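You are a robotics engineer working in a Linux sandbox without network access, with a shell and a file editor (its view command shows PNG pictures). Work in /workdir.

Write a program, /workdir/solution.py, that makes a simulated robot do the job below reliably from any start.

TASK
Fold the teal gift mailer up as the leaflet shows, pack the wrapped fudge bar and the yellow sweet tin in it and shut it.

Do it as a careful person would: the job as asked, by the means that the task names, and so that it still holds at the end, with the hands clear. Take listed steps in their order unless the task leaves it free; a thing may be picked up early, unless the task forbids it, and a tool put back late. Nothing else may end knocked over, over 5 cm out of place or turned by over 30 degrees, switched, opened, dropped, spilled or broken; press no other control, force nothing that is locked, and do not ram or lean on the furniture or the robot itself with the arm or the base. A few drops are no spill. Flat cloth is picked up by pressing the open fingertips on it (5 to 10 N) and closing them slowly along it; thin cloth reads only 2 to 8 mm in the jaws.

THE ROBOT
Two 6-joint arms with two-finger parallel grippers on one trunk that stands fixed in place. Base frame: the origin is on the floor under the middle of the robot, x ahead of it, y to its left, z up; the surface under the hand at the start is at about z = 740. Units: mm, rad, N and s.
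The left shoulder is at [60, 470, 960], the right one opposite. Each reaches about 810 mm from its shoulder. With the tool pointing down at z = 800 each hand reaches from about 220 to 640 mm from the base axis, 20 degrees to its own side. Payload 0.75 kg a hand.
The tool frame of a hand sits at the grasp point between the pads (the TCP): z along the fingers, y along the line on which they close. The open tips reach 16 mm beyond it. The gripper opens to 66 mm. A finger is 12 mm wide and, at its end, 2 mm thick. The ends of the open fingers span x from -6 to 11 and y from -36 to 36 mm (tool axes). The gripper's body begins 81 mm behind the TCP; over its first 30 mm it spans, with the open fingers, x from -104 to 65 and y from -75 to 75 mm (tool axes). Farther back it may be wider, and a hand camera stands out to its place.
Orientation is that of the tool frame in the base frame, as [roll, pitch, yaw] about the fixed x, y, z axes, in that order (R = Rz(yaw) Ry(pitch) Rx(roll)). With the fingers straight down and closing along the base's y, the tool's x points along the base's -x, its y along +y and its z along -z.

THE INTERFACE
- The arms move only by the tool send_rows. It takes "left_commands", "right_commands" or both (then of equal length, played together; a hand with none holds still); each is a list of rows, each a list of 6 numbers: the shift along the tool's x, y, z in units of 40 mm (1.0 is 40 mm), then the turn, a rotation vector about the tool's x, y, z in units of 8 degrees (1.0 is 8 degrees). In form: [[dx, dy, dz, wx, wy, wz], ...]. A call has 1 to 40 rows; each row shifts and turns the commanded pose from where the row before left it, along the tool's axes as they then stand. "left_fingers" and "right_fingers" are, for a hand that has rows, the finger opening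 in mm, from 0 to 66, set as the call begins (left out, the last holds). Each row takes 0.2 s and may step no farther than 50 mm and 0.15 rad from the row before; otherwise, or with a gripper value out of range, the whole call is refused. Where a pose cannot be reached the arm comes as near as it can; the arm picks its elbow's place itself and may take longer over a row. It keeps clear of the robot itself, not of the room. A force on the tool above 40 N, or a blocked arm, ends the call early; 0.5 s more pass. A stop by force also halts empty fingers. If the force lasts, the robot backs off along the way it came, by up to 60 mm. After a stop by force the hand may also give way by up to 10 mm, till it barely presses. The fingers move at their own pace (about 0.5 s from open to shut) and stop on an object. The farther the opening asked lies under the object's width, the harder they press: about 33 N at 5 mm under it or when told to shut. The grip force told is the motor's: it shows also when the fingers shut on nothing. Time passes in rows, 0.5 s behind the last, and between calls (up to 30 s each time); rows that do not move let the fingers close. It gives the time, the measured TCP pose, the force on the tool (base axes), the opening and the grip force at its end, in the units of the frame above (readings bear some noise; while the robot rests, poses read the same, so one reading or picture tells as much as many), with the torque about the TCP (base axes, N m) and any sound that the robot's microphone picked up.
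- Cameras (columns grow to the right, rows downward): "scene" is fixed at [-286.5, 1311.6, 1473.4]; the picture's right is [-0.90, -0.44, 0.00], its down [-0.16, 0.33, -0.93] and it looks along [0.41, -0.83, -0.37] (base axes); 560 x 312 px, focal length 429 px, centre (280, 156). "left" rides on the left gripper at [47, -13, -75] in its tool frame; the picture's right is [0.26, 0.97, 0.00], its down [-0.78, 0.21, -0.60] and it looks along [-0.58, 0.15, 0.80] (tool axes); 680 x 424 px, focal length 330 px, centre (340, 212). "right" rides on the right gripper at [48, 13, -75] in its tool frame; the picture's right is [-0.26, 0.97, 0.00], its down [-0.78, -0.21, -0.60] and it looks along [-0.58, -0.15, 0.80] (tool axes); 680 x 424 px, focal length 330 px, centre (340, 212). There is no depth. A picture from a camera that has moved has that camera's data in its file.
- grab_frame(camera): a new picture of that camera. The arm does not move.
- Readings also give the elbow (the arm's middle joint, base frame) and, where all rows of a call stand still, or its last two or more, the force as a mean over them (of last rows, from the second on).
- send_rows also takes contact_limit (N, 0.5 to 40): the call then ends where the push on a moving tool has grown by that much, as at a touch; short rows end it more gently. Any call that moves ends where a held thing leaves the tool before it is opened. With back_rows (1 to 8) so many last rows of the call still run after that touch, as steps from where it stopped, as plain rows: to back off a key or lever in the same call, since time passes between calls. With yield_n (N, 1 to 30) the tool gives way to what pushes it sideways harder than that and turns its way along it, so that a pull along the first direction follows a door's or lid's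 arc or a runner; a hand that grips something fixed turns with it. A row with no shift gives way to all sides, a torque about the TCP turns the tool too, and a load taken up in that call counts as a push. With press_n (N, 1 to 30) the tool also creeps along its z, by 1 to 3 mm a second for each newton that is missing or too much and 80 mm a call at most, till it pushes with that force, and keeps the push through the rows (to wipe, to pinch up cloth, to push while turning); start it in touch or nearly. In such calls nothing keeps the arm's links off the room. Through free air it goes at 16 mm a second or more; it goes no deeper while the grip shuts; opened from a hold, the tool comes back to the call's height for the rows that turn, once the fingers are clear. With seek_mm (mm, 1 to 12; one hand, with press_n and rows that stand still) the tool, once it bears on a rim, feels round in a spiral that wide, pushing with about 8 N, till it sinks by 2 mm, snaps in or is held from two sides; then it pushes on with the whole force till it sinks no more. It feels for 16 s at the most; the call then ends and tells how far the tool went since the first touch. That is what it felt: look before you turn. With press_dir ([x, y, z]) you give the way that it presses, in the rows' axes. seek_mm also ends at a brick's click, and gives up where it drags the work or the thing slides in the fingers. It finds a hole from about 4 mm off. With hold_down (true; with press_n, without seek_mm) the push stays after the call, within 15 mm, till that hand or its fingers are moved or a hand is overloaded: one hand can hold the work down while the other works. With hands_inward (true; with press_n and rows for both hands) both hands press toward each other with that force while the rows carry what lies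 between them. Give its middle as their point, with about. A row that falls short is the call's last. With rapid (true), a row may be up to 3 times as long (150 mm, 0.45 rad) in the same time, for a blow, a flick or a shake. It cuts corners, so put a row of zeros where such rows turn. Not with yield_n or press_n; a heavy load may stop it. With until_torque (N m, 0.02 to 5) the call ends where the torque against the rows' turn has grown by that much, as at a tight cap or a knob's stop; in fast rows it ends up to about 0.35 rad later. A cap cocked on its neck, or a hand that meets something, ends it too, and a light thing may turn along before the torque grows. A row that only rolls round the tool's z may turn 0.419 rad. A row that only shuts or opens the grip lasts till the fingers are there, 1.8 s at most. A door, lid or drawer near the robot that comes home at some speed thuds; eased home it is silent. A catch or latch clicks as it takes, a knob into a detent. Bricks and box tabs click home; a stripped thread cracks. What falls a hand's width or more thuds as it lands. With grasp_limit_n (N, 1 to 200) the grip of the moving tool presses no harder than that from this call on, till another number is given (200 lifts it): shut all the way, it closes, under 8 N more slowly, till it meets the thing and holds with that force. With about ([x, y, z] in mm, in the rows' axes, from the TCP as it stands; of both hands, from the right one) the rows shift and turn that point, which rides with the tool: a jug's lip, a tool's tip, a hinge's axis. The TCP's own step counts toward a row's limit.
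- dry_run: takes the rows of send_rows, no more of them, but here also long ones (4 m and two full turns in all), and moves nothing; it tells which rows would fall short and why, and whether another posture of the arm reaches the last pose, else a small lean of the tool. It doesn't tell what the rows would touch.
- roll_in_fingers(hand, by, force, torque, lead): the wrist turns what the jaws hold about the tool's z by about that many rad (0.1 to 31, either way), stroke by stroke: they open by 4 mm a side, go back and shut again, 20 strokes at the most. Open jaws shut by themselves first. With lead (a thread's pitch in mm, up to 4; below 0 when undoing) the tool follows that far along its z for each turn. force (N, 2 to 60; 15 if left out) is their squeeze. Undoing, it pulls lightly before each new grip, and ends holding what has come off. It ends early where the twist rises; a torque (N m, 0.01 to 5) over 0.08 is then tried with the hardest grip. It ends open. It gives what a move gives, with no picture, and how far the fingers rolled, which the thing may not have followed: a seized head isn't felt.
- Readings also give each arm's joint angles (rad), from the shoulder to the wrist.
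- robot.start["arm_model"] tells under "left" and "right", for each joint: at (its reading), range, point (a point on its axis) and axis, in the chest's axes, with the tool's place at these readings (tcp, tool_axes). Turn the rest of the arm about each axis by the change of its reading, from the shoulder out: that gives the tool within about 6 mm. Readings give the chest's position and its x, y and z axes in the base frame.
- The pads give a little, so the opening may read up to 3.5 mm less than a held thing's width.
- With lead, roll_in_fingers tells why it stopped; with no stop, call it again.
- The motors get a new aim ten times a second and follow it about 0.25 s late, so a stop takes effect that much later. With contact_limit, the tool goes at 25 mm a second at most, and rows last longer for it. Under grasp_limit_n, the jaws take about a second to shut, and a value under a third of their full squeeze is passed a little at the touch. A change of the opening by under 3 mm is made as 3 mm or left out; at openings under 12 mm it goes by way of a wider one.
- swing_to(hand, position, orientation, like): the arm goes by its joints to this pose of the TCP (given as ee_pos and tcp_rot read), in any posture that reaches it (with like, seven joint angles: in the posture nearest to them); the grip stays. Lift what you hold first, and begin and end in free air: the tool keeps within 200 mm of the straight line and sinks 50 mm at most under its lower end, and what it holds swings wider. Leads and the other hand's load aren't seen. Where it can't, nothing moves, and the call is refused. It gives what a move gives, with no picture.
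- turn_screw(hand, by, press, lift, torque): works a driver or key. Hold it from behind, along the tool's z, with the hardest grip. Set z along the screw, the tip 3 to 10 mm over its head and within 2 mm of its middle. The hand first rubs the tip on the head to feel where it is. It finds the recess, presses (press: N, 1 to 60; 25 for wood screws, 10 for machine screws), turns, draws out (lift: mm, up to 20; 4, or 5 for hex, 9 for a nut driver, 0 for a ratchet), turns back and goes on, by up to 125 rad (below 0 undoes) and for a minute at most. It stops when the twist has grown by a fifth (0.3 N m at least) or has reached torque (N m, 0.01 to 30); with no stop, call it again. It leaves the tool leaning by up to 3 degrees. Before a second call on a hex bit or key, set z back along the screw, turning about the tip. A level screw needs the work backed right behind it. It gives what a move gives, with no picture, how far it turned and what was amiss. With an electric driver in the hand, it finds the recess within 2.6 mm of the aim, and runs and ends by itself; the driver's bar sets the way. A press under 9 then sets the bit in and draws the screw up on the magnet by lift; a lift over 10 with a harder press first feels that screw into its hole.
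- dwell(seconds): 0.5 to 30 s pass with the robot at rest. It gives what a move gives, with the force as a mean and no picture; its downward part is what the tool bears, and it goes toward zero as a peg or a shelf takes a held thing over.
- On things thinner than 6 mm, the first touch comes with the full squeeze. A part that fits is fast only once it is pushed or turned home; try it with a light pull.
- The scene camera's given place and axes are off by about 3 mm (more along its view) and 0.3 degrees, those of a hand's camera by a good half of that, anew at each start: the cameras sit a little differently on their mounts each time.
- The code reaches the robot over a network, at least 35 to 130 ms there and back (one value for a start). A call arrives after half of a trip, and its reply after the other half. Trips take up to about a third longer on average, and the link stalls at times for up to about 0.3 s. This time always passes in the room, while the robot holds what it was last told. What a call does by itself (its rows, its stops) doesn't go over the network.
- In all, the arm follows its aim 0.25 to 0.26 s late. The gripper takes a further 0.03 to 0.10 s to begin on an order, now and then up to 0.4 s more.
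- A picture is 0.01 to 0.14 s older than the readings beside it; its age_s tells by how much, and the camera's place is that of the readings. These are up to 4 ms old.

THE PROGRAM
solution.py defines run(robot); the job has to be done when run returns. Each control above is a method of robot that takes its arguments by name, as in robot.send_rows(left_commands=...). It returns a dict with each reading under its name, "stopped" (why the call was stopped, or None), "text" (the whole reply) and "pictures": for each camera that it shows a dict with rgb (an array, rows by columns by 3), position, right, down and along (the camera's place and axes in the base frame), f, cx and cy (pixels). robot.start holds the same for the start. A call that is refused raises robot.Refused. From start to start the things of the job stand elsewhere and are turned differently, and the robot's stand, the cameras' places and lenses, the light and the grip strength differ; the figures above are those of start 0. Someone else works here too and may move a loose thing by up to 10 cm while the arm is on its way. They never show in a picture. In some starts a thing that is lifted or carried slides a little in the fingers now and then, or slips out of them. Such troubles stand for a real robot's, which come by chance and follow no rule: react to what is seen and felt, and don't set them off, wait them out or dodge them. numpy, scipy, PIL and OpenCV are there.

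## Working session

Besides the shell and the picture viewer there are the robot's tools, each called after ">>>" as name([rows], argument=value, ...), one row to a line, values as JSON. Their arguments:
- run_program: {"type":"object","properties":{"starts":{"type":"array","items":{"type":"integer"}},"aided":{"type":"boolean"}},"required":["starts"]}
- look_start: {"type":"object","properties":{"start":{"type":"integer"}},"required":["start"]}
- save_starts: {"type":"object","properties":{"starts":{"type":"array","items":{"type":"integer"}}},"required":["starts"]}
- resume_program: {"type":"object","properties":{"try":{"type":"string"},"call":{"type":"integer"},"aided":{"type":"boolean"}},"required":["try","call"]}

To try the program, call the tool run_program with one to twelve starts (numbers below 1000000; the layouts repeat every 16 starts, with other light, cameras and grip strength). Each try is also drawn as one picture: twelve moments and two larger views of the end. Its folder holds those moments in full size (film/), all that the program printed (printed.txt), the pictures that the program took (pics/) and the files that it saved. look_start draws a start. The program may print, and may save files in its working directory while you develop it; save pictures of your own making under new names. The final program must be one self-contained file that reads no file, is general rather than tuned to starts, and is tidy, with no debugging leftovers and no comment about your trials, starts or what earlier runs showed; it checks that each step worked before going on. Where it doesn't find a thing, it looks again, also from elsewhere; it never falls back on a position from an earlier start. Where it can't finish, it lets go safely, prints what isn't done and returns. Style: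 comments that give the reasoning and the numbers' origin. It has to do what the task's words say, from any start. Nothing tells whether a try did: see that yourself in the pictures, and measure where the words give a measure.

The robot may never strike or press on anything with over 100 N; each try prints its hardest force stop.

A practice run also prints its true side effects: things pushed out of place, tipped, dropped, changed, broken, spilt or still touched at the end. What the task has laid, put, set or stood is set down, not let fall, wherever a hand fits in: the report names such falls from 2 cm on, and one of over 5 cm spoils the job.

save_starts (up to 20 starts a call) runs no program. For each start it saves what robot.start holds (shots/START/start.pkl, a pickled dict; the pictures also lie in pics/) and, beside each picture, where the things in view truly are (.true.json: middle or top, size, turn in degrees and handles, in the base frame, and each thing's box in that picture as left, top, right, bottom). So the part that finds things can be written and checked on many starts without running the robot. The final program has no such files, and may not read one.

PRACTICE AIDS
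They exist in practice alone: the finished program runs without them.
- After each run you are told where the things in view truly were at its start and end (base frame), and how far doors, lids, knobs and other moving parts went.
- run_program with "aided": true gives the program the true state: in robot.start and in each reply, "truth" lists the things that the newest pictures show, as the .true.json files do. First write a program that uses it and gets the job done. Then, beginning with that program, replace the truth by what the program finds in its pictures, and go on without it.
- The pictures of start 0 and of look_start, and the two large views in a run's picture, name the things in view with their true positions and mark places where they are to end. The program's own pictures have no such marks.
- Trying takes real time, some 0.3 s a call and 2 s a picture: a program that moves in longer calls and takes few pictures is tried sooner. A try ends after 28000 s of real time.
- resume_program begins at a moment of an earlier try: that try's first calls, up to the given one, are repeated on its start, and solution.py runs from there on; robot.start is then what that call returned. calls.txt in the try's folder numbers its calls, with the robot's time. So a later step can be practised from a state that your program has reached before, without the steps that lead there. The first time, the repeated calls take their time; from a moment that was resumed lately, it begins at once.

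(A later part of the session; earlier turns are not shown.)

```bash
cd /workdir && cat src/m_job.py src/dev.py src/h_things.py
```

```text
# ---------------------------------------------------------------- the job

def until(rig, what, action, hand, expected, good, tries=3):
    """Do a step and look at its outcome with a hand's camera, till the panels' angles are good."""
    for _ in range(tries):
        note('==', what)
        action()
        if good(inspect(rig, hand, expected)):
            mark(rig, what)
            return
    raise Failed(what + " did not work")


def to_site(rig):
    left, right = rig.hands
    inspect(rig, right)
    slide(rig, flat(410, -40, rig.box.pose.yaw()), {right: (30, 0)}, 15)
    site = flat(412, -50, 76)
    for _ in range(8):
        inspect(rig, right)
        shift, turn = site.gap(rig.box.pose)
        if shift < 10 and turn < 0.09:
            return
        if rig.box.pose.yaw() < 0:            # in two goes, so that each hand stays on its own side
            slide(rig, flat(412, -55, 30), {left: (0, 150), right: (0, -150)})
        else:
            slide(rig, site, {left: (90, 110), right: (-90, -110)})
    raise Failed("the blank could not be turned")


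def hold_at(rig, hand, goal):
    """Hold the mailer by its front wall and carry it to a goal."""
    other = rig.other(hand)
    if not hand.holds:
        if other.holds:
            drop_front(rig, other)
        inspect(rig, hand)
        take_front(rig, hand, rig.box)
    travel(rig, {other: parked(other)})
    carry_box(rig, hand, rig.box, goal)
    inspect(rig, other)


def fold_side(rig, hand):
    outer, top, inner = ((name, hand.side) for name in ("outer", "top", "inner"))
    until(rig, "raising the %s wall" % hand.name, lambda: raise_side(rig, hand, rig.box), hand,
          {outer: 50, top: 3, inner: 3}, lambda a: a[outer] > 35)
    if hand is rig.right:
        hold_at(rig, rig.left, flat(390, 0, 0))

    def roll():
        roll_side(rig, hand, rig.box)
        lock_side(rig, hand, rig.box)
        press_top(rig, hand, rig.box.folded({outer: 90, top: 90, inner: 90}))

    until(rig, "locking the %s wall" % hand.name, roll, hand, {outer: 90, top: 85, inner: 95, "front": 89, "back": 88},
          lambda a: a[outer] > 84 and a[top] + a[inner] > 160)


def job(rig, first=0):
    left, right = rig.hands

    def ears(hand):
        for wall in ("front", "back"):
            ear = (wall + " ear", hand.side)
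            until(rig, "folding the %s %s" % (hand.name, ear[0]), lambda: fold_ear(rig, hand, rig.box, wall), hand,
                  {ear: 80}, lambda a: a[ear] > 70)

    def packing(name, *how):
        for _ in range(5):
            pack(rig, name, *how)
            inspect(rig, left)
            if on_floor(rig.box, find_thing(rig, name)):
                return
        raise Failed("the %s could not be packed" % name)

    def wings():
        fold_wing(rig, left, rig.box)
        drop_lid(rig, [right], rig.box)
        inspect(rig, right, {("wing", 1): 172})
        fold_wing(rig, right, rig.box)
        drop_lid(rig, [left, right], rig.box)

    def opened():
        drop_front(rig, right)
        inspect(rig, left)

    stages = [
        lambda: clear_table(rig),
        lambda: to_site(rig),
        lambda: until(rig, "bending the tuck flap", lambda: curl(rig, left, rig.box, "tuck", 54.3, 0), left, {"tuck": 15}, lambda a: a["tuck"] > 9),
        lambda: until(rig, "raising the back wall", lambda: raise_back(rig, rig.box), right, {"back": 55, "lid": 2}, lambda a: a["back"] > 35),
        lambda: until(rig, "bending the front wall", lambda: curl(rig, right, rig.box, "front", 52, 0, 27), right, {"front": 12}, lambda a: a["front"] > 7),
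        lambda: until(rig, "creasing the back wall", lambda: crease_back(rig, rig.box), right, {"back": 80, "lid": 2}, lambda a: a["back"] > 65),
        lambda: until(rig, "raising the front wall", lambda: raise_front(rig, rig.box), right, {"front": 84}, lambda a: a["front"] > 72),
        lambda: hold_at(rig, right, flat(405, -20, 0)),
        lambda: ears(left),
        lambda: hold_at(rig, left, flat(411, 92, 0)),
        lambda: ears(right),
        lambda: until(rig, "standing the back wall", lambda: stand_back(rig, right, rig.box), right, {"back": 84, "lid": 2}, lambda a: a["back"] > 78),
        lambda: fold_side(rig, right),
        lambda: hold_at(rig, right, flat(400, -20, 0)),
        lambda: fold_side(rig, left),
        lambda: hold_at(rig, right, flat(368, 95, -6)),
        lambda: until(rig, "opening the lid", lambda: open_lid(rig, left, rig.box), left, {"lid": -27}, lambda a: a["lid"] < -20),
        opened,
        lambda: packing("tin", 4, -24, 20, 1),
        lambda: packing("fudge", -4, 11, -9, 4, 11),
        lambda: (inspect(rig, right), until(rig, "taking the lid", lambda: take_lid(rig, right, rig.box), left, {"lid": -2}, lambda a: a["lid"] > -10, 1)),
        lambda: until(rig, "folding the tuck flap", lambda: fold_tuck(rig, left, rig.box), left, {"tuck": 75}, lambda a: a["tuck"] > 60),
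        lambda: until(rig, "folding the wings", wings, left, {("wing", 1): 103, ("wing", -1): 91, "lid": -10}, lambda a: a["wing", -1] > 75, 1),
        lambda: until(rig, "shutting the lid", lambda: shut(rig, left, rig.box), left, {"lid": 91, "tuck": 88}, lambda a: a["lid"] > 87, 1)]
    if not first:
        rig.box = Mailer(survey(rig))
        gauge(rig, rig.box.pose)
    for i in range(first, len(stages)):
        mark(rig, str(i), first=i)
        stages[i]()
    travel(rig, {hand: parked(hand) for hand in rig.hands})


# ======== development harness
import pickle, copy, os
MOCK = False
CHEAT = True
LOG = []
def note(*a): LOG.append(' '.join(str(x) for x in a))
np.set_printoptions(suppress=True, linewidth=200, precision=1)
SHORT = {'front wall':'FW','back wall':'BW','lid':'LID','tuck flap':'TF','outer wall':'O','wall top':'T','inner wall':'I','front ear':'FE','back ear':'BE','lid wing':'W'}
ORDER = 'FW BW LID TF lO lT lI lFE lBE lW rO rT rI rFE rBE rW'.split()
class Spy:
    """counts calls, keeps the state after each for resuming, logs the truth"""
    def __init__(s, robot, n=0):
        s.robot, s.start, s.Refused, s.n, s.states, s.rig, s.truth, s.log, s.pics = robot, robot.start, robot.Refused, n, {}, None, robot.start.get('truth'), [], []
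    def __getattr__(s, name):
        f = getattr(s.robot, name)
        def call(**k):
            r = f(**k); s.n += 1
            if r.get('truth'): s.truth = r['truth']
            if r.get('stopped'): note('   STOP', s.n, r['stopped'][:150])
            for line in r['text'].splitlines():
                if any(w in line for w in ('sound', 'heard', 'short', 'click', 'thud', 'micro')): note('   ', s.n, line[:200])
            s.log.append((s.n, name, dict({a: b for a, b in r.items() if a not in ('pictures', 'text')}, cmd={h.name: (h.command.p, h.command.R, h.aim.copy(), h.way.copy(), h.sag.copy()) for h in s.rig.hands})))
            return r
        return call
def angles(truth):
    out = {}
    for t in truth or []:
        if 'now' in t:
            n = t['name'].replace('teal gift mailer ', ''); p = ''
            if n.startswith(('left', 'right')): p, n = n[0], n.split(' ', 1)[1]
            out[p + SHORT[n]] = t['now']
    return out
def true_box(truth):
    m = [t for t in truth or [] if t['name'] == 'teal gift mailer']
    return m[0] if m else None
def say(rig, tag='', box=None, hands=()):
    s = rig.robot; a = angles(s.truth); m = true_box(s.truth)
    line = '%d %s' % (s.n, tag)
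    for h in hands: line += ' %s%s e%s' % (h.name[0], (box.inv() @ h.tip().p).round().astype(int), (box.R.T @ h.error()).round().astype(int))
    seen = s.__dict__.setdefault('seen', {}); new = [k for k in ORDER if k in a and abs(a[k] - seen.get(k, 0)) > 1]; seen.update({k: a[k] for k in new})
    line += ' | ' + ' '.join('%s %.0f' % (k, a[k]) for k in new)
    if m: line += ' | %d,%d,%d' % (m['centre'][0], m['centre'][1], m['yaw'] + 90) + (' tilt %s' % m['tilt'] if m['tilt'] else '')
    note(line)
KEYS = {'FW':'front','BW':'back','LID':'lid','TF':'tuck'}
for _p,_s in (('l',1),('r',-1)):
    for _k,_n in (('O','outer'),('T','top'),('I','inner'),('FE','front ear'),('BE','back ear'),('W','wing')): KEYS[_p+_k]=(_n,_s)
ALONG = {'front ear':-84,'back ear':84,'wing':166}
def short(n):
    n = n.replace('teal gift mailer ', ''); p = ''
    if n.startswith(('left', 'right')): p, n = n[0], n.split(' ', 1)[1]
    return p + SHORT[n]
def true_mailer(truth, last):
    """the true mailer in the true base frame"""
    m = last.folded({KEYS[k]: v for k, v in angles(truth).items()}); m.pose = flat(0,0,0); A=[];B=[]
    known = {KEYS[k] for k in angles(truth)} | {'floor'}
    for t in truth:
        if t['name']=='teal gift mailer': A.append((0,0)); B.append(t['centre'][:2]); yaw=t['yaw']+90
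        elif 'pivot' in t:
            n=KEYS[short(t['name'])]; p=PANELS[n][0]; ok=True
            while p: ok&=p in known; p=PANELS[p][0]
            if ok: A.append(m.on(n,0,ALONG.get(n[0],0),-CARD/2)[:2]); B.append(t['pivot'][:2])
    if len(A)<3: return None
    A,B=np.array(A,float),np.array(B,float); a,b=A-A.mean(0),B-B.mean(0)
    yaw=np.degrees(np.arctan2((a[:,0]*b[:,1]-a[:,1]*b[:,0]).sum(),(a*b).sum()))
    m.pose=flat(*(B.mean(0)-rz(yaw)[:2,:2]@A.mean(0)),yaw); return m
def gauge(rig, pose):
    m = not MOCK and rig.robot.truth and true_mailer(rig.robot.truth, Mailer(pose))
    rig.right.gauge = pose @ m.pose.inv() if m else Pose((0,0,0), np.eye(3))
    note('gauge', rig.right.gauge.p.round(1), round(rig.right.gauge.yaw(), 1))
def cheat(rig, box):
    rig.box = box
    if MOCK: return box
    m = true_mailer(rig.robot.truth, box)
    if m is None: note('no truth'); return box
    m.pose = rig.right.gauge @ m.pose; rig.box = m; return m
def true_thing(rig, word):
    if MOCK: return flat(*({'fudge':(255,295,-90),'tin':(335,310,-90)} if STATE else {'fudge':(305,221,-18),'tin':(497,180,-5)})[word])
    for log in rig.robot.log[::-1]+[(0,0,rig.robot.start)]:
        for t in log[2].get('truth') or []:
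            if word in t['name']: return rig.right.gauge @ flat(*t['centre'][:2], t['yaw'])
def mark(rig, name, **extra):
    s = rig.robot
    s.states[name] = copy.deepcopy(dict(n=s.n, hands=[{k: (dict(v.__dict__) if isinstance(v, (Pose, Chain)) else v) for k, v in h.__dict__.items()} for h in rig.hands], extra=dict(extra, box=rig.box, things=rig.things)))
    note('mark', name, s.n)
def plain(x):
    if isinstance(x, Pose): return {'__pose__': (x.p, x.R)}
    if isinstance(x, Hand): return x.name
    if isinstance(x, Mailer): return {'__mailer__': (plain(x.pose), x.angles)}
    if isinstance(x, dict): return {k: plain(v) for k, v in x.items()}
    if isinstance(x, (list, tuple)): return type(x)(plain(v) for v in x)
    return x
def unplain(x):
    if isinstance(x, dict) and '__mailer__' in x: return Mailer(unplain(x['__mailer__'][0]), x['__mailer__'][1])
    if isinstance(x, dict): return Pose(*x['__pose__']) if '__pose__' in x else {k: unplain(v) for k, v in x.items()}
    if isinstance(x, (list, tuple)): return type(x)(unplain(v) for v in x)
    return x
def restore(robot, st):
    rig = Rig.__new__(Rig); rig.robot = Spy(robot, st['n']); hs = []
    for d in st['hands']:
        h = Hand.__new__(Hand)
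        for k, v in d.items():
            if k == 'chain': c = Chain.__new__(Chain); c.__dict__.update(v); v = c
            elif isinstance(v, dict) and set(v) == {'p', 'R'}: v = Pose(v['p'], v['R'])
            setattr(h, k, v)
        hs.append(h)
    rig.left, rig.right = rig.hands = tuple(hs); rig.reply = robot.start; extra = dict(st['extra']); rig.box = extra.pop('box', None); rig.things = extra.pop('things', {})
    return rig, extra
def run(robot):
    import traceback, base64
    if STATE: rig, extra = restore(robot, unplain(pickle.loads(base64.b64decode(STATE))))
    else: rig, extra = Rig(Spy(robot)), {}
    rig.robot.rig = rig
    try: experiment(rig, **extra)
    except Failed as e: note('FAILED', e, [(f.name, f.lineno) for f in traceback.extract_tb(e.__traceback__)][-5:]); print(LOG[-1])
    except Exception: note(traceback.format_exc()[-1500:]); print(LOG[-1][-300:])
    open('log.txt', 'w').write('\n'.join(LOG) + '\n')
    pickle.dump(plain(SIGHTS), open('sights.pkl', 'wb'))
    pickle.dump(plain(rig.robot.states), open('states.pkl', 'wb'))
    pickle.dump((rig.robot.log, rig.robot.pics), open('log.pkl', 'wb'))
def dwell(rig, s):
    if not MOCK: rig.take(rig.robot.dwell(seconds=s))
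def things(rig, box):
    if MOCK: return
    for t in rig.robot.truth or []:
        if 'fudge' in t['name'] or 'tin' in t['name']:
            p = box.pose.inv() @ rig.right.gauge @ Pose(t['centre'], rz(t['yaw'])); note('     ', t['name'][-3:], p.p.round(), round(p.yaw()), t.get('tilt'))
SIGHTS = []
def keep(v):
    if not hasattr(v, 'kept'): v.kept = dict(png=cv2.imencode('.png', v.pic['rgb'])[1], lens={k: v.pic[k] for k in ('f','cx','cy')}, camera=(v.camera.p, v.camera.R), hidden=cv2.imencode('.png', v.hidden)[1])
    return v.kept
def seen(rig, views, guesses, spread, x, wrong, sure):
    if MOCK: return guesses[0], 0
    m = rig.robot.truth and true_mailer(rig.robot.truth, mailer_of(x)); t = None
    names = ['x','y','yaw'] + [{v: k for k, v in KEYS.items()}[n] for n in HINGES]
    if m:
        m.pose = rig.right.gauge @ m.pose; t = state_of(m)
    SIGHTS.append(dict(n=rig.robot.n, views=[keep(v) for v in views], guesses=guesses, spread=spread, x=x, truth=t, known=list(angles(rig.robot.truth))))
    note(rig.robot.n, 'seen', len(views), '%.3f' % wrong, ' '.join('%s %.0f' % (names[k], x[k]) + ('(%+.0f)' % (x[k]-t[k]) if m and (k < 3 or names[k] in SIGHTS[-1]['known']) else '') + ('?' if sure[k] > 5 else '') for k in range(19) if k < 3 or spread[k] > 5 or (m and abs(x[k]-t[k]) > 4)))
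    return (t, 0) if CHEAT and m else (x, wrong)
def noted(rig, view, found):
    if MOCK: return
    SIGHTS.append(dict(n=rig.robot.n, views=[keep(view)], found=found, true={w: true_thing(rig, w) for w in THINGS} if rig.robot.truth else None))
    for k, p in found.items():
        t = rig.robot.truth and true_thing(rig, k)
        note(rig.robot.n, 'spot', k, p.p[:2].round(), round(p.yaw()), *([(p.p - t.p)[:2].round(1), round((p.yaw() - t.yaw() + 90) % 180 - 90)] if t else []))
    if not found: note(rig.robot.n, 'spot none')


# ---------------------------------------------------------------- the fudge bar and the tin

THICK = 18.0
# length, width, and a grip in N; the fudge's stays under the 7 N that dents soft food
THINGS = {"tin": (70, 46, 15), "fudge": (96, 36, 4)}


def find_labels(view, floor):
    """Poses of the things whose white label, about 57 x 36 mm and on top, is in full view."""
    soft = view.soft + 6
    warmth = (soft[..., 0] - soft[..., 2]) / soft.sum(-1)          # the labels are 0.11 under the wood
    table = project(np.mgrid[220:721:5, -300:361:5, TABLE:TABLE + 1].reshape(3, -1).T, view.camera, view.pic)[0]
    table = table[at_pixels(view.clear.astype("u1"), table) > 0]
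    if len(table) < 100:
        return {}
    wood = np.median(at_pixels(warmth, table))
    white = (warmth < wood - 0.055) & (tealness(view.soft) < 0.12) & (soft.max(-1) > 45) & (view.hidden == 0)
    white = cv2.morphologyEx(ndi.binary_fill_holes(white).astype("u1"), cv2.MORPH_OPEN, np.ones((5, 5), "u1"))
    found = {}
    for contour in cv2.findContours(white, cv2.RETR_EXTERNAL, cv2.CHAIN_APPROX_NONE)[0]:
        rim = on_plane(rays(cv2.convexHull(contour)[:, 0], view.pic), view.camera, floor + THICK)[:, :2].astype("f4")
        m = cv2.moments(rim)
        if not 1200 < m["m00"] < 2700:
            continue
        spread, axes = np.linalg.eigh(np.array([[m["mu20"], m["mu11"]], [m["mu11"], m["mu02"]]]) / m["m00"])
        yaw = (np.degrees(np.arctan2(axes[1, 1], axes[0, 1])) + 90) % 180 - 90
        pose = Pose((m["m10"] / m["m00"], m["m01"] / m["m00"], floor), rz(yaw))
        ends = project(pose @ [(x, y, THICK) for x in (-32, 32) for y in (-11, 11)], view.camera, view.pic)[0]
        whole = not at_pixels(view.hidden, ends, 1).any() and np.median(at_pixels(warmth, ends)) > wood - 0.02
        if whole and 1.4 < np.sqrt(spread[1] / spread[0]) < 1.8:
            # the tin's oval fills 0.79 of its frame, the bar's label all of it
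            found["tin" if m["m00"] < 0.87 * np.prod(cv2.minAreaRect(rim)[1]) else "fudge"] = pose
    return found


def spot_things(rig, hand):
    """Take a picture and note where the things in it lie, on the table or in the mailer."""
    view = take_view(rig, hand)
    found = find_labels(view, TABLE)
    found.update({name: pose for name, pose in find_labels(view, TABLE + CARD).items() if on_floor(rig.box, pose)})
    rig.things.update(found)
    noted(rig, view, found)
    return found


def on_floor(box, thing):
    return (np.abs((box.pose.inv() @ thing.p)[:2]) < (WALL, SIDE)).all()


def find_thing(rig, name):
    """Look where a thing was last seen, then all over the left of the table."""
    hand = rig.left
    spots = [vec(x, y, TABLE) for x, y in ((330, 160), (500, 120), (320, 280), (480, 250), (350, 30), (560, 0), (600, 180))]
    travel(rig, {rig.right: parked(rig.right)})
    for spot in ([rig.things[name].p] if name in rig.things else []) + spots:
        pose = overlook(hand, spot, 340, -30)
        if hand.reaches(pose) and clearance(balls(hand, hand.solve(pose)[0], 66), obstacles(rig.box), balls(rig.right, rig.right.aim, 66)) > 15:
            travel(rig, {hand: pose}, {hand: 66}, rest=3)
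            if name in spot_things(rig, hand):
                return rig.things[name]
    raise Failed("the %s was not found" % name)


def holding(hand, name):
    return abs(hand.opening - THINGS[name][1] + 1) < 4


def pick(rig, name, grips):
    """Take a thing by its long sides, with the first of some fingertip poses in its frame that the arm reaches.

    Returns that grip, or None if the thing is not in the fingers.
    """
    hand, thing = rig.left, find_thing(rig, name)
    grip = next((g for g in grips if hand.reaches(thing @ g) and hand.reaches((thing @ g).moved(UP * 50))), None)
    if grip is None:
        raise Failed("the %s is out of reach" % name)
    travel(rig, {hand: thing @ grip @ Pose((25, 0, -80), np.eye(3))}, {hand: 66}, rest=3)
    # a last look from close by, as someone may have moved it meanwhile
    again = spot_things(rig, hand).get(name)
    if again is None or np.linalg.norm(again.p - thing.p) > 20:
        return None
    if again.R[:, 0] @ thing.R[:, 0] < 0:
        again = again @ Pose((0, 0, 0), rz(180))
    rig.place({hand: [backed(again @ grip, 35), again @ grip]}, 60)
    rig.grip({hand: 0}, 8, grasp_limit_n=THINGS[name][2])
    say(rig, 'picked %s %.1f' % (name, hand.opening))
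    if holding(hand, name):
        return grip
    release(rig, hand, 66)
    return None


def release(rig, hand, opening):
    rig.grip({hand: opening}, 3, grasp_limit_n=200)
    rig.move({hand: hand.goal().moved(UP * 50)}, 100)


def put_aside(rig, name, place):
    """Carry a thing out of the blank's way, so low that a slip does no harm."""
    hand = rig.left
    for _ in range(5):
        # leaning along the thing, the hand reaches farther
        grip = pick(rig, name, [Pose((0, 0, 5 + abs(lean) / 12), ry(-lean) @ DOWN) for lean in (0, 12, -12, 24, -24, 36, -36, 48)])
        if grip is None:
            continue
        rig.move({hand: [hand.goal().moved(UP * 10), (place @ grip).moved(UP * 10)]}, 120)
        rig.move({hand: place @ grip}, 30, rest=1)
        arrived = holding(hand, name)
        release(rig, hand, 66)
        if arrived:
            rig.things[name] = place
            return
    raise Failed("the %s could not be put aside" % name)


def clear_table(rig):
    """The blank needs the middle of the table, so both things go to its near left corner."""
    for name in THINGS:
        if name not in rig.things:
            find_thing(rig, name)
    nearest_first = sorted(THINGS, key=lambda name: rig.things[name].p @ (1, -1, 0))
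    for name, y in zip(nearest_first, (325, 255)):
        put_aside(rig, name, flat(298, y, 0))
```

```bash
cd /workdir && cat src/l_close.py src/g_sight.py
```

```text
# ---------------------------------------------------------------- packing and shutting

def across(hand, box, pitch, tilt):
    """Tool axes with the jaws across the lid's crease, pitched to the front and tilted to the hand's own side."""
    return box.pose.R @ ry(-pitch) @ rz(90 * hand.side) @ DOWN @ ry(tilt)


def from_side(hand, box, name, radius, along, tilt=90, off=-CARD / 2):
    """Fingers astride the lid or the tuck flap, reaching in from the hand's side."""
    pitch = box.angles["back"] - 90 + box.angles["lid"] + (box.angles["tuck"] if name == "tuck" else 0)
    return Pose(box.on(name, radius, hand.side * along, off), across(hand, box, pitch, tilt))


def open_lid(rig, hand, box, goal=-65):
    def pose(angle):
        return from_side(hand, box.folded({"lid": angle}), "lid", 80, 62, 75)

    travel(rig, {hand: backed(pose(0), 85)}, {hand: 50})
    rig.move({hand: pose(0)}, 100, free=True)
    rig.move({hand: [pose(a) for a in steps(0, goal)]}, 80, {hand: 10}, rest=1)
    say(rig, 'bent', box.pose, rig.hands)
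    rest = pose(0.6 * goal + 4)
    rig.move({hand: [pose(a) for a in steps(goal, 0.6 * goal + 4)] + [backed(rest, 85)]}, 90, {hand: 50})
    say(rig, 'off', box.pose, rig.hands)


def pack(rig, name, edge, y, lean, gap, along=0):
    hand, width, grip = rig.left, THINGS[name][1], Pose((-along, 0, 6), DOWN)
    box = rig.box
    if not pick(rig, name, [grip]):
        return
    goal = box.pose @ Pose((edge, y, CARD + gap), ry(-lean)) @ Pose((np.sign(lean) * width / 2, 0, 0), rz(-90)) @ grip
    over = goal.moved(UP * 76 - box.pose.R[:, 0] * 10)
    rig.move({hand: [hand.goal().moved(UP * 76), over]}, 120, free=True)
    rig.place({hand: goal.moved(UP * 66)}, 80)
    say(rig, 'over %.1f' % hand.opening, box.pose, [hand])
    if not holding(hand, name):
        return release(rig, hand, 66)
    rig.move({hand: goal}, 50, rest=1)
    say(rig, 'in', box.pose, [hand])
    things(rig, box)
    loose = goal.moved(-box.pose.R[:, 0] * np.sign(lean) * 2)
    rig.move({hand: loose}, 20, {hand: width + 8}, rest=2, grasp_limit_n=200)
    rig.move({hand: [loose.moved(UP * 30 - box.pose.R[:, 0] * lean / 4), loose.moved(UP * 100 - box.pose.R[:, 0] * 15)]}, 60)
    say(rig, 'out', box.pose, [hand])
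    things(rig, box)
    rig.things[name] = goal @ grip.inv()


def fold_tuck(rig, hand, box, goal=145):
    def pose(tuck):
        return from_side(hand, box.folded({"tuck": tuck}), "tuck", 36, 52, 78)

    tuck = box.angles["tuck"]
    travel(rig, {hand: backed(pose(tuck), 95)}, {hand: 50})
    rig.place({hand: pose(tuck)}, 100, within=2)
    rig.grip({hand: 0}, 3)
    say(rig, 'pinched %.1f' % hand.opening, box.pose, [hand])
    keys = [tuck, 50, 90, 120, goal]
    for a, b in zip(keys, keys[1:]):
        rig.move({hand: [pose(k) for k in steps(a, b)]}, 100)
        say(rig, str(b), box.pose, [hand])
    rest = 0.6 * goal - 4
    rig.move({hand: [pose(a) for a in steps(goal, rest)]}, 120)
    rig.move({hand: [pose(rest), backed(pose(rest), 95)]}, 80, {hand: 30})
    say(rig, 'off', box.pose, [hand])


def at_wing(hand, box, out, ahead=34.4):
    """Open jaws at the lid's side edge, the front fingertip so far outside the wing's crease and ahead of the lid."""
    return from_side(hand, box, "lid", 58, 76.7 + out, 75, 33 - ahead)


def take_lid(rig, hand, box):
    travel(rig, {hand: at_wing(hand, box, 68)}, {hand: 66})
    rig.place({hand: at_wing(hand, box, -25)}, 100, within=2)
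    rig.grip({hand: 0}, 4)
    say(rig, 'lid held %.1f' % hand.opening, box.pose, [hand])
    rig.move({hand: [at_wing(hand, box.folded({"lid": a}), -25) for a in steps(box.angles["lid"], 2)]}, 60, rest=1)
    hand.holds = hand.goal()
    say(rig, 'upright', box.pose, [hand])


def drop_lid(rig, hands, box):
    rig.grip({h: 66 for h in hands}, 2)
    rig.move({h: at_wing(h, box, 68) for h in hands}, 100)
    for hand in hands:
        hand.holds = None
    say(rig, 'dropped', box.pose, hands)


def fold_wing(rig, hand, box, opening=0):
    travel(rig, {hand: at_wing(hand, box, 68, -22)}, {hand: 66})
    rig.place({hand: at_wing(hand, box, 36, -22)}, 80, within=2)
    for a, b in (-15, 30), (30, 60), (60, 95), (95, 125):
        rig.move({hand: [at_wing(hand, box, 39 * cosd(t), 39 * sind(t) + 3) for t in steps(a, b)]}, 60)
        say(rig, str(b), box.pose, [hand])
    rig.move({hand: at_wing(hand, box, -25)}, 30, {hand: opening}, rest=4)
    hand.holds = hand.goal()
    say(rig, 'pinched %.1f' % hand.opening, box.pose, [hand])


def shut(rig, hand, box):
    holder = rig.other(hand)

    def axes(lid, pitch):
        return across(hand, box, pitch, np.interp(lid, (0, 55), (40, 0))) @ rz(180)

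    def astride(lid, tuck, on_tuck=33, on_lid=38):
        m = box.folded({"lid": lid, "tuck": tuck})
        front, back = m.on("tuck", on_tuck, hand.side * 15), m.on("lid", 103.5 - on_lid, hand.side * 15)
        span = box.pose.R.T @ (back - front)
        return Pose((front + back) / 2, axes(lid, np.degrees(np.arctan2(span[2], span[0])))), np.linalg.norm(span)

    def on_lid(lid, radius, pitch, opening=66):
        return finger_at(box.folded({"lid": lid}).on("lid", radius, hand.side * 15), axes(lid, pitch), hand.side, opening)

    hold = Pose(box.pose @ (0, holder.side * 86, 67), across(holder, box, 0, 55))
    lid = box.angles["lid"]
    keys = [(lid - 8, 90, -40), (0, 88, -38), (17, 82, -35), (35, 66, -18)]
    travel(rig, {holder: hold.moved(UP * 40), hand: backed(on_lid(*keys[0]), 70)}, {holder: 0, hand: 66})
    press(rig, {holder: hold}, 16)
    rig.place({hand: on_lid(*keys[0])}, 80, within=2)
    for a, b in zip(keys, keys[1:]):
        rig.move({hand: [on_lid(*k) for k in np.linspace(a, b, 4)]}, 50)
        say(rig, str(b), box.pose, [hand])
    pose, opening = astride(37, 114)
    rig.move({hand: pose}, 60, {hand: opening}, rest=2)
    say(rig, 'astride', box.pose, [hand])
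    for a, b in (37, 55), (55, 63), (63, 72), (72, 77):
        rig.move({hand: [astride(t, 114, *np.array([np.interp(t, (63, 77), v) for v in ((33, 20), (38, 46))]))[0] for t in steps(a, b)]}, 50, rest=1)
        say(rig, str(b), box.pose, [hand])
    keys = [(77, 58, 12), (79, 62, -3), (84, 66, -8), (90, 66, -10)]
    for a, b in zip(keys, keys[1:]):
        rig.move({hand: [on_lid(*k, 48) for k in np.linspace(a, b, 4)[1:]]}, 50, {hand: 48}, rest=1)
        say(rig, str(b), box.pose, [hand])
    rig.move({hand: hand.loaded(on_lid(91, 66, -10, 48), -UP * 10)}, 30, rest=2)
    say(rig, 'pressed', box.pose, [hand])
    let_go(rig, [hand], 30)
    say(rig, 'off', box.pose, [hand])
    home = Pose(box.folded({"lid": 90}).on("lid", 92, 0), axes(90, 0))
    rig.move({hand: home.moved(UP * 40)}, fingers={hand: 0})
    rig.move({hand: [home, hand.loaded(home, -UP * 14)]}, 30, rest=2)
    say(rig, 'home', box.pose, [hand])
    let_go(rig, [hand], 70)
    let_go(rig, [holder], 70)
    say(rig, 'shut', box.pose, [hand])


# ---------------------------------------------------------------- seeing the half-folded mailer
# The hinged model is laid over a picture and moved till its outline lies on the teal card's.
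# Its state is x, y, yaw and the angle of each hinge.

def panel_rims(step=4.0):
    """Points along all panels' outlines, the outward direction at each, and its panel's number."""
    rows = []
    for k, (_, _, _, outline) in enumerate(PANELS.values()):
        turn = np.sign(np.cross(outline, np.roll(outline, -1, 0))[:, 2].sum())
        for a, b in zip(outline, np.roll(outline, -1, 0)):
            along = unit(b - a)
            rows += [(*a + along * u, *np.cross(along, UP) * turn, k) for u in np.arange(2, np.linalg.norm(b - a) - 1.9, step)]
    rows = np.array(rows)
    return rows[:, :3], rows[:, 3:6], rows[:, 6].astype(int)


def carried_by(name):
    return [name] + carried_by(PANELS[name][0]) if name else []


RIM, RIM_OUT, RIM_PANEL = panel_rims()
CORNERS = np.vstack([panel[3] for panel in PANELS.values()])
CORNER_PANEL = np.repeat(np.arange(len(PANELS)), [len(panel[3]) for panel in PANELS.values()])
CREASE, CREASE_AXIS = np.array([(crease, np.cross(out, UP)) for _, crease, out, _ in PANELS.values()]).swapaxes(0, 1)
MOVES = np.array([[hinge in carried_by(name) for hinge in HINGES] for name in PANELS])
CAMERA_SPREAD = np.full(6, 1.0)      # what calibration leaves of a camera's error, in the units of nudged()


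def state_of(box):
    return np.r_[box.pose.p[:2], box.pose.yaw(), [box.angles[name] for name in HINGES]]


def mailer_of(x):
    return Mailer(flat(*x[:3]), dict(zip(HINGES, x[3:])))


def on_faces(points, panel, frames, eye):
    """Where points of the blank's middle plane lie on the face that their panel turns to the eye."""
    p, R = frames
    side = np.sign(((eye - p) * R[:, :, 2]).sum(1) - CARD / 2)
    return np.einsum("nij,nj->ni", R[panel], points) + (p + R[:, :, 2] * side[:, None] * CARD / 2)[panel]


def at_pixels(image, uv, outside=0):
    return cv2.remap(image, np.atleast_2d(uv.astype("f4")).reshape(len(uv), -1, 2), None, cv2.INTER_LINEAR,
                     borderValue=outside).reshape(uv.shape[:-1] + image.shape[2:])


class View:
    """What a camera sees, or would see, from one pose; both grippers hide part of it."""

    def __init__(self, pic, camera, fingers, other):
        self.pic, self.camera, self.hidden = pic, camera, fingers.astype("u1")
        centres, radii = other
        for uv, depth, radius in zip(*project(centres, camera, pic), radii):
            if depth > radius:
                cv2.circle(self.hidden, uv.astype(int).tolist(), int(pic["f"] * (radius + 4) / depth), 1, -1)

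    def develop(self):
        """Sort the picture into card, clearly not card, and too dark or hidden to tell."""
        self.soft = cv2.GaussianBlur(self.pic["rgb"].astype("f4"), (0, 0), 0.9)
        teal, bright, seen = tealness(self.soft), self.soft.max(-1), self.hidden == 0
        self.card, self.clear = (teal > 0.22) & (bright > 22) & seen, (teal < 0.04) & (bright > 50) & seen
        self.votes = cv2.resize(self.clear.astype("f4") - self.card, None, fx=0.25, fy=0.25, interpolation=cv2.INTER_AREA)
        return self

    def shadow(self, frames, camera, shrink=1):
        """The pixels that the model covers."""
        uv = project(on_faces(CORNERS, CORNER_PANEL, frames, camera.p), camera, self.pic)[0]
        uv = np.clip(((uv + 0.5) / shrink - 0.5) * 16, -1e5, 1e5).astype("i4")
        mask = np.zeros(np.array(self.hidden.shape) // shrink, "u1")
        for k in range(len(PANELS)):
            cv2.fillPoly(mask, [uv[CORNER_PANEL == k]], 1, shift=4)
        return mask

    def mismatch(self, frames):
        """Pixels of background under the model, less those of card."""
        return 16 * float(self.votes[self.shadow(frames, self.camera, 4) > 0].sum())

    def outline(self, frames, camera):
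        """The rim points on the model's outline: pixel, outward direction, and how far each
        moves that way for a unit of each number of the state and of the camera's nudge."""
        p, R = frames
        points = on_faces(RIM, RIM_PANEL, frames, camera.p)
        outward = np.einsum("nij,nj->ni", R[RIM_PANEL], RIM_OUT)
        uv, depth = project(points, camera, self.pic)
        along = project(points + np.cross(outward, R[RIM_PANEL, :, 2]), camera, self.pic)[0] - uv
        across = along[:, ::-1] * (1, -1) / np.maximum(np.linalg.norm(along, axis=1), 1e-6)[:, None]
        across *= np.sign(((project(points + outward, camera, self.pic)[0] - uv) * across).sum(1))[:, None]
        line = uv[:, None] + across[:, None] * vec(-4, -2, 2.5, 5)[:, None]
        keep = (at_pixels(self.shadow(frames, camera), line) == (1, 1, 0, 0)).all(1)
        keep &= ~at_pixels(self.hidden, line, 1).any(1) & (depth > 50)
        points, uv, depth, across, panel = (a[keep] for a in (points, uv, depth, across, RIM_PANEL))
        middle = (self.pic["cx"], self.pic["cy"])
        pull = np.c_[across * self.pic["f"], -(across * (uv - middle)).sum(1)] @ camera.R.T / depth[:, None]
        moment = np.cross(points, pull)
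        axes, creases = np.einsum("nij,nj->ni", R, CREASE_AXIS), np.einsum("nij,nj->ni", R, CREASE) + p
        axes[0], creases[0] = UP, p[0]
        turns = np.radians(moment @ axes.T + pull @ np.cross(creases, axes).T) * np.c_[np.ones(len(panel)), MOVES[panel]]
        return uv, across, np.c_[pull[:, :2], turns], -np.c_[pull, np.cross(points - camera.p, pull) / 300]

    def offsets(self, uv, across, reach):
        """How far outward from each pixel the card truly ends; nan where no end is seen within reach."""
        steps = np.arange(-reach - 3, reach + 3.01, 0.5)
        grid = uv[:, None] + across[:, None] * steps[:, None]
        line = at_pixels(self.soft, grid)
        teal, colour = tealness(line), line[..., 1:].mean(-1) - line[..., 0]
        fall = colour[:, 4:-8] - colour[:, 8:-4]
        ends = (teal[:, :-12] > 0.2) & (teal[:, 12:] < 0.06) & (at_pixels(self.hidden, grid, 1)[:, 12:] == 0)
        peak = ends & (fall >= np.roll(fall, 1, 1)) & (fall > np.roll(fall, -1, 1)) & (fall > 10)
        peak[:, [0, -1]] = False
        best = np.argmin(np.where(peak, np.abs(steps[6:-6]) - fall / 40, np.inf), 1)
        return np.where(peak.any(1), steps[6:-6][best], np.nan)


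def refine(views, x, prior, spread, reaches):
    """Gauss-Newton steps that lay the outline on the edges seen. Returns the state, the cameras and its spread."""
    size, x = len(x), np.r_[x, np.zeros(6 * len(views))]
    prior, spread = np.r_[prior, np.zeros(6 * len(views))], np.r_[spread, np.tile(CAMERA_SPREAD, len(views))]
    for reach in reaches:
        frames, knowledge, pull = mailer_of(x).frames(), np.diag(spread ** -2), (prior - x) / spread ** 2
        for i, view in enumerate(views):
            own = np.r_[:size, size + 6 * i:size + 6 * i + 6]
            uv, across, by_state, by_camera = view.outline(frames, nudged(view.camera, x[own[size:]]))
            off = view.offsets(uv, across, reach) if len(uv) else np.zeros(0)
            jac, off = np.c_[by_state, by_camera][np.isfinite(off)], off[np.isfinite(off)]
            # errors along one edge go together, so each point counts as 2.5 px; far ones count less
            weight = 1 / 2.5 ** 2 / (1 + (3 * off / reach) ** 2)
            knowledge[np.ix_(own, own)] += jac.T * weight @ jac
            pull[own] += jac.T * weight @ off
        x = x + np.linalg.solve(knowledge, pull)
    cameras = [nudged(view.camera, nudge) for view, nudge in zip(views, x[size:].reshape(-1, 6))]
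    return x[:size], cameras, np.linalg.inv(knowledge)[:size, :size]


def unexplained(views, x, cameras):
    """The share of pixels that speak against a state, leaving out a seam of 3 px along its outline."""
    frames, seam, wrong, right = mailer_of(x).frames(), np.ones((7, 7), "u1"), 0, 1
    for view, camera in zip(views, cameras):
        mask = view.shadow(frames, camera)
        labels = ndi.label(view.card)[0]
        joined = np.isin(labels, np.unique(labels[mask > 0])) & view.card       # not the leaflet's drawings
        solid = cv2.morphologyEx(view.clear.astype("u1"), cv2.MORPH_OPEN, seam)    # nor cut edges and slots
        packed = project(flat(*x[:3]) @ np.mgrid[-50:51:100, -75:76:150, 0:23:22].reshape(3, -1).T, camera, view.pic)[0]
        cv2.fillConvexPoly(solid, cv2.convexHull(packed.astype("i4")), 0)           # nor what is packed
        wrong += (cv2.erode(mask, seam) & solid).sum() + (joined & (cv2.dilate(mask, seam) == 0)).sum()
        right += (view.card & (mask > 0)).sum()
    return wrong / (wrong + right)


def fit_mailer(views, guesses, spread):
    """The state that best explains the views, from guesses at it; the first is the likeliest."""
    def cost(x):
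        frames = mailer_of(x).frames()
        return sum(view.mismatch(frames) for view in views) + 20 * (((x - guesses[0]) / spread) ** 2).sum()

    def descend(x):
        for size in (16, 8, 4):
            for k in np.flatnonzero(spread > 4).tolist() * 2:
                x = min((x + np.eye(len(x))[k] * size * u * (0.4 if k == 2 else 1) for u in (0, -1, 1)), key=cost)
        return x

    def polish(x):
        x, cameras, doubt = refine(views, x, x if np.hypot(*(x - guesses[0])[:2]) > 40 else guesses[0], spread, (12, 12, 8, 6, 4, 3, 3))
        return unexplained(views, x, cameras), x, doubt

    best = polish(guesses[0])
    if best[0] > 0.004:
        best = min([best] + [polish(descend(x)) for x in guesses], key=lambda found: found[0] + 0.002 * (found is not best))
    if best[0] > 0.03:                 # someone may have moved it
        shifts = np.mgrid[-120:121:30, -120:121:30, -40:41:20].reshape(3, -1).T
        seeds = sorted((guesses[0] + np.pad(d, (0, len(HINGES))) for d in shifts),
                       key=lambda x: sum(view.mismatch(mailer_of(x).frames()) for view in views))
        best = min([best] + [polish(descend(x)) for x in seeds[:3]], key=lambda found: found[0])
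    return best


def best_view(rig, hand, doubt, wanted, tried):
    """The pose whose picture would leave the least doubt about the wanted numbers of the state."""
    frames, blocks, other, options = rig.box.frames(), obstacles(rig.box), rig.other(hand), []
    corners = on_faces(CORNERS, CORNER_PANEL, frames, rig.box.pose.p)
    target = (corners.min(0) + corners.max(0)) / 2
    other, pic = balls(other, other.aim, other.opening), dict(hand.lens, hand=hand, opening=66)
    fingers = finger_mask(pic)
    for yaw in np.arange(-110, 31, 35) * hand.side:
        for pitch, roll in (-15, 0), (10, -25), (10, 25), (10, 0), (35, 0):
            pose = viewpoint(hand, target, rz(yaw) @ ry(pitch) @ rx(roll) @ DOWN, 310)
            pose.p[0] = max(pose.p[0], 215)
            q = hand.solve(pose)[0]
            if not hand.reaches(pose) or clearance(balls(hand, q, 66), blocks, other) < 25:
                continue
            camera = hand.camera(q)
            if all(np.linalg.norm(camera.p - view.camera.p) > 60 for view in tried):
                jac = np.hstack(View(pic, camera, fingers, other).outline(frames, camera)[2:]) / 2.5
                knowledge = jac.T @ jac + block_diag(np.linalg.inv(doubt), np.diag(CAMERA_SPREAD ** -2))
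                left = np.diag(np.linalg.inv(knowledge))[wanted]
                options.append((np.log(left + 0.5).sum() + np.abs(q - hand.aim).max() / 4, pose))
    return min(options, key=lambda option: option[0])[1] if options else None


def take_view(rig, hand):
    other, pic = rig.other(hand), rig.look(hand)
    return View(pic, hand.camera(pic["q"]), finger_mask(pic), balls(other, other.q, other.opening)).develop()


def inspect(rig, hand, expected=None):
    """Look at the mailer after a step that should have brought some panels to the expected angles."""
    expected, before, other = expected or {}, state_of(rig.box), rig.other(hand)
    rig.box = rig.box.folded(expected)
    guess, changed = state_of(rig.box), [3 + HINGES.index(name) for name in expected]
    spread = np.r_[15, 15, 8, np.where(np.abs(guess[3:]) < 0.5, 0.3, 3)]
    spread[changed] = 15
    guesses = [guess, (guess + before) / 2, before] if expected else [guess]
    if not other.holds:
        travel(rig, {other: parked(other)})
    views, doubt = [], np.diag(spread ** 2)
    for count in range(1, 5):
        pose = best_view(rig, hand, doubt, [0, 1, 2] + changed, views)
        if pose is None:
            break
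        travel(rig, {hand: pose}, {hand: 66}, rest=3)
        views.append(take_view(rig, hand))
        wrong, x, doubt = fit_mailer(views, guesses, spread)
        sure = np.sqrt(np.diag(doubt))
        x, wrong = seen(rig, views, guesses, spread, x, wrong, sure)
        if wrong < 0.03:
            rig.box = mailer_of(x)
            if sure[:3].max() < 2.5 and (sure[changed] < 5).all() or count > 1:
                return rig.box.angles
        else:
            doubt = np.diag(spread ** 2)
    raise Failed("the mailer could not be made out")
```

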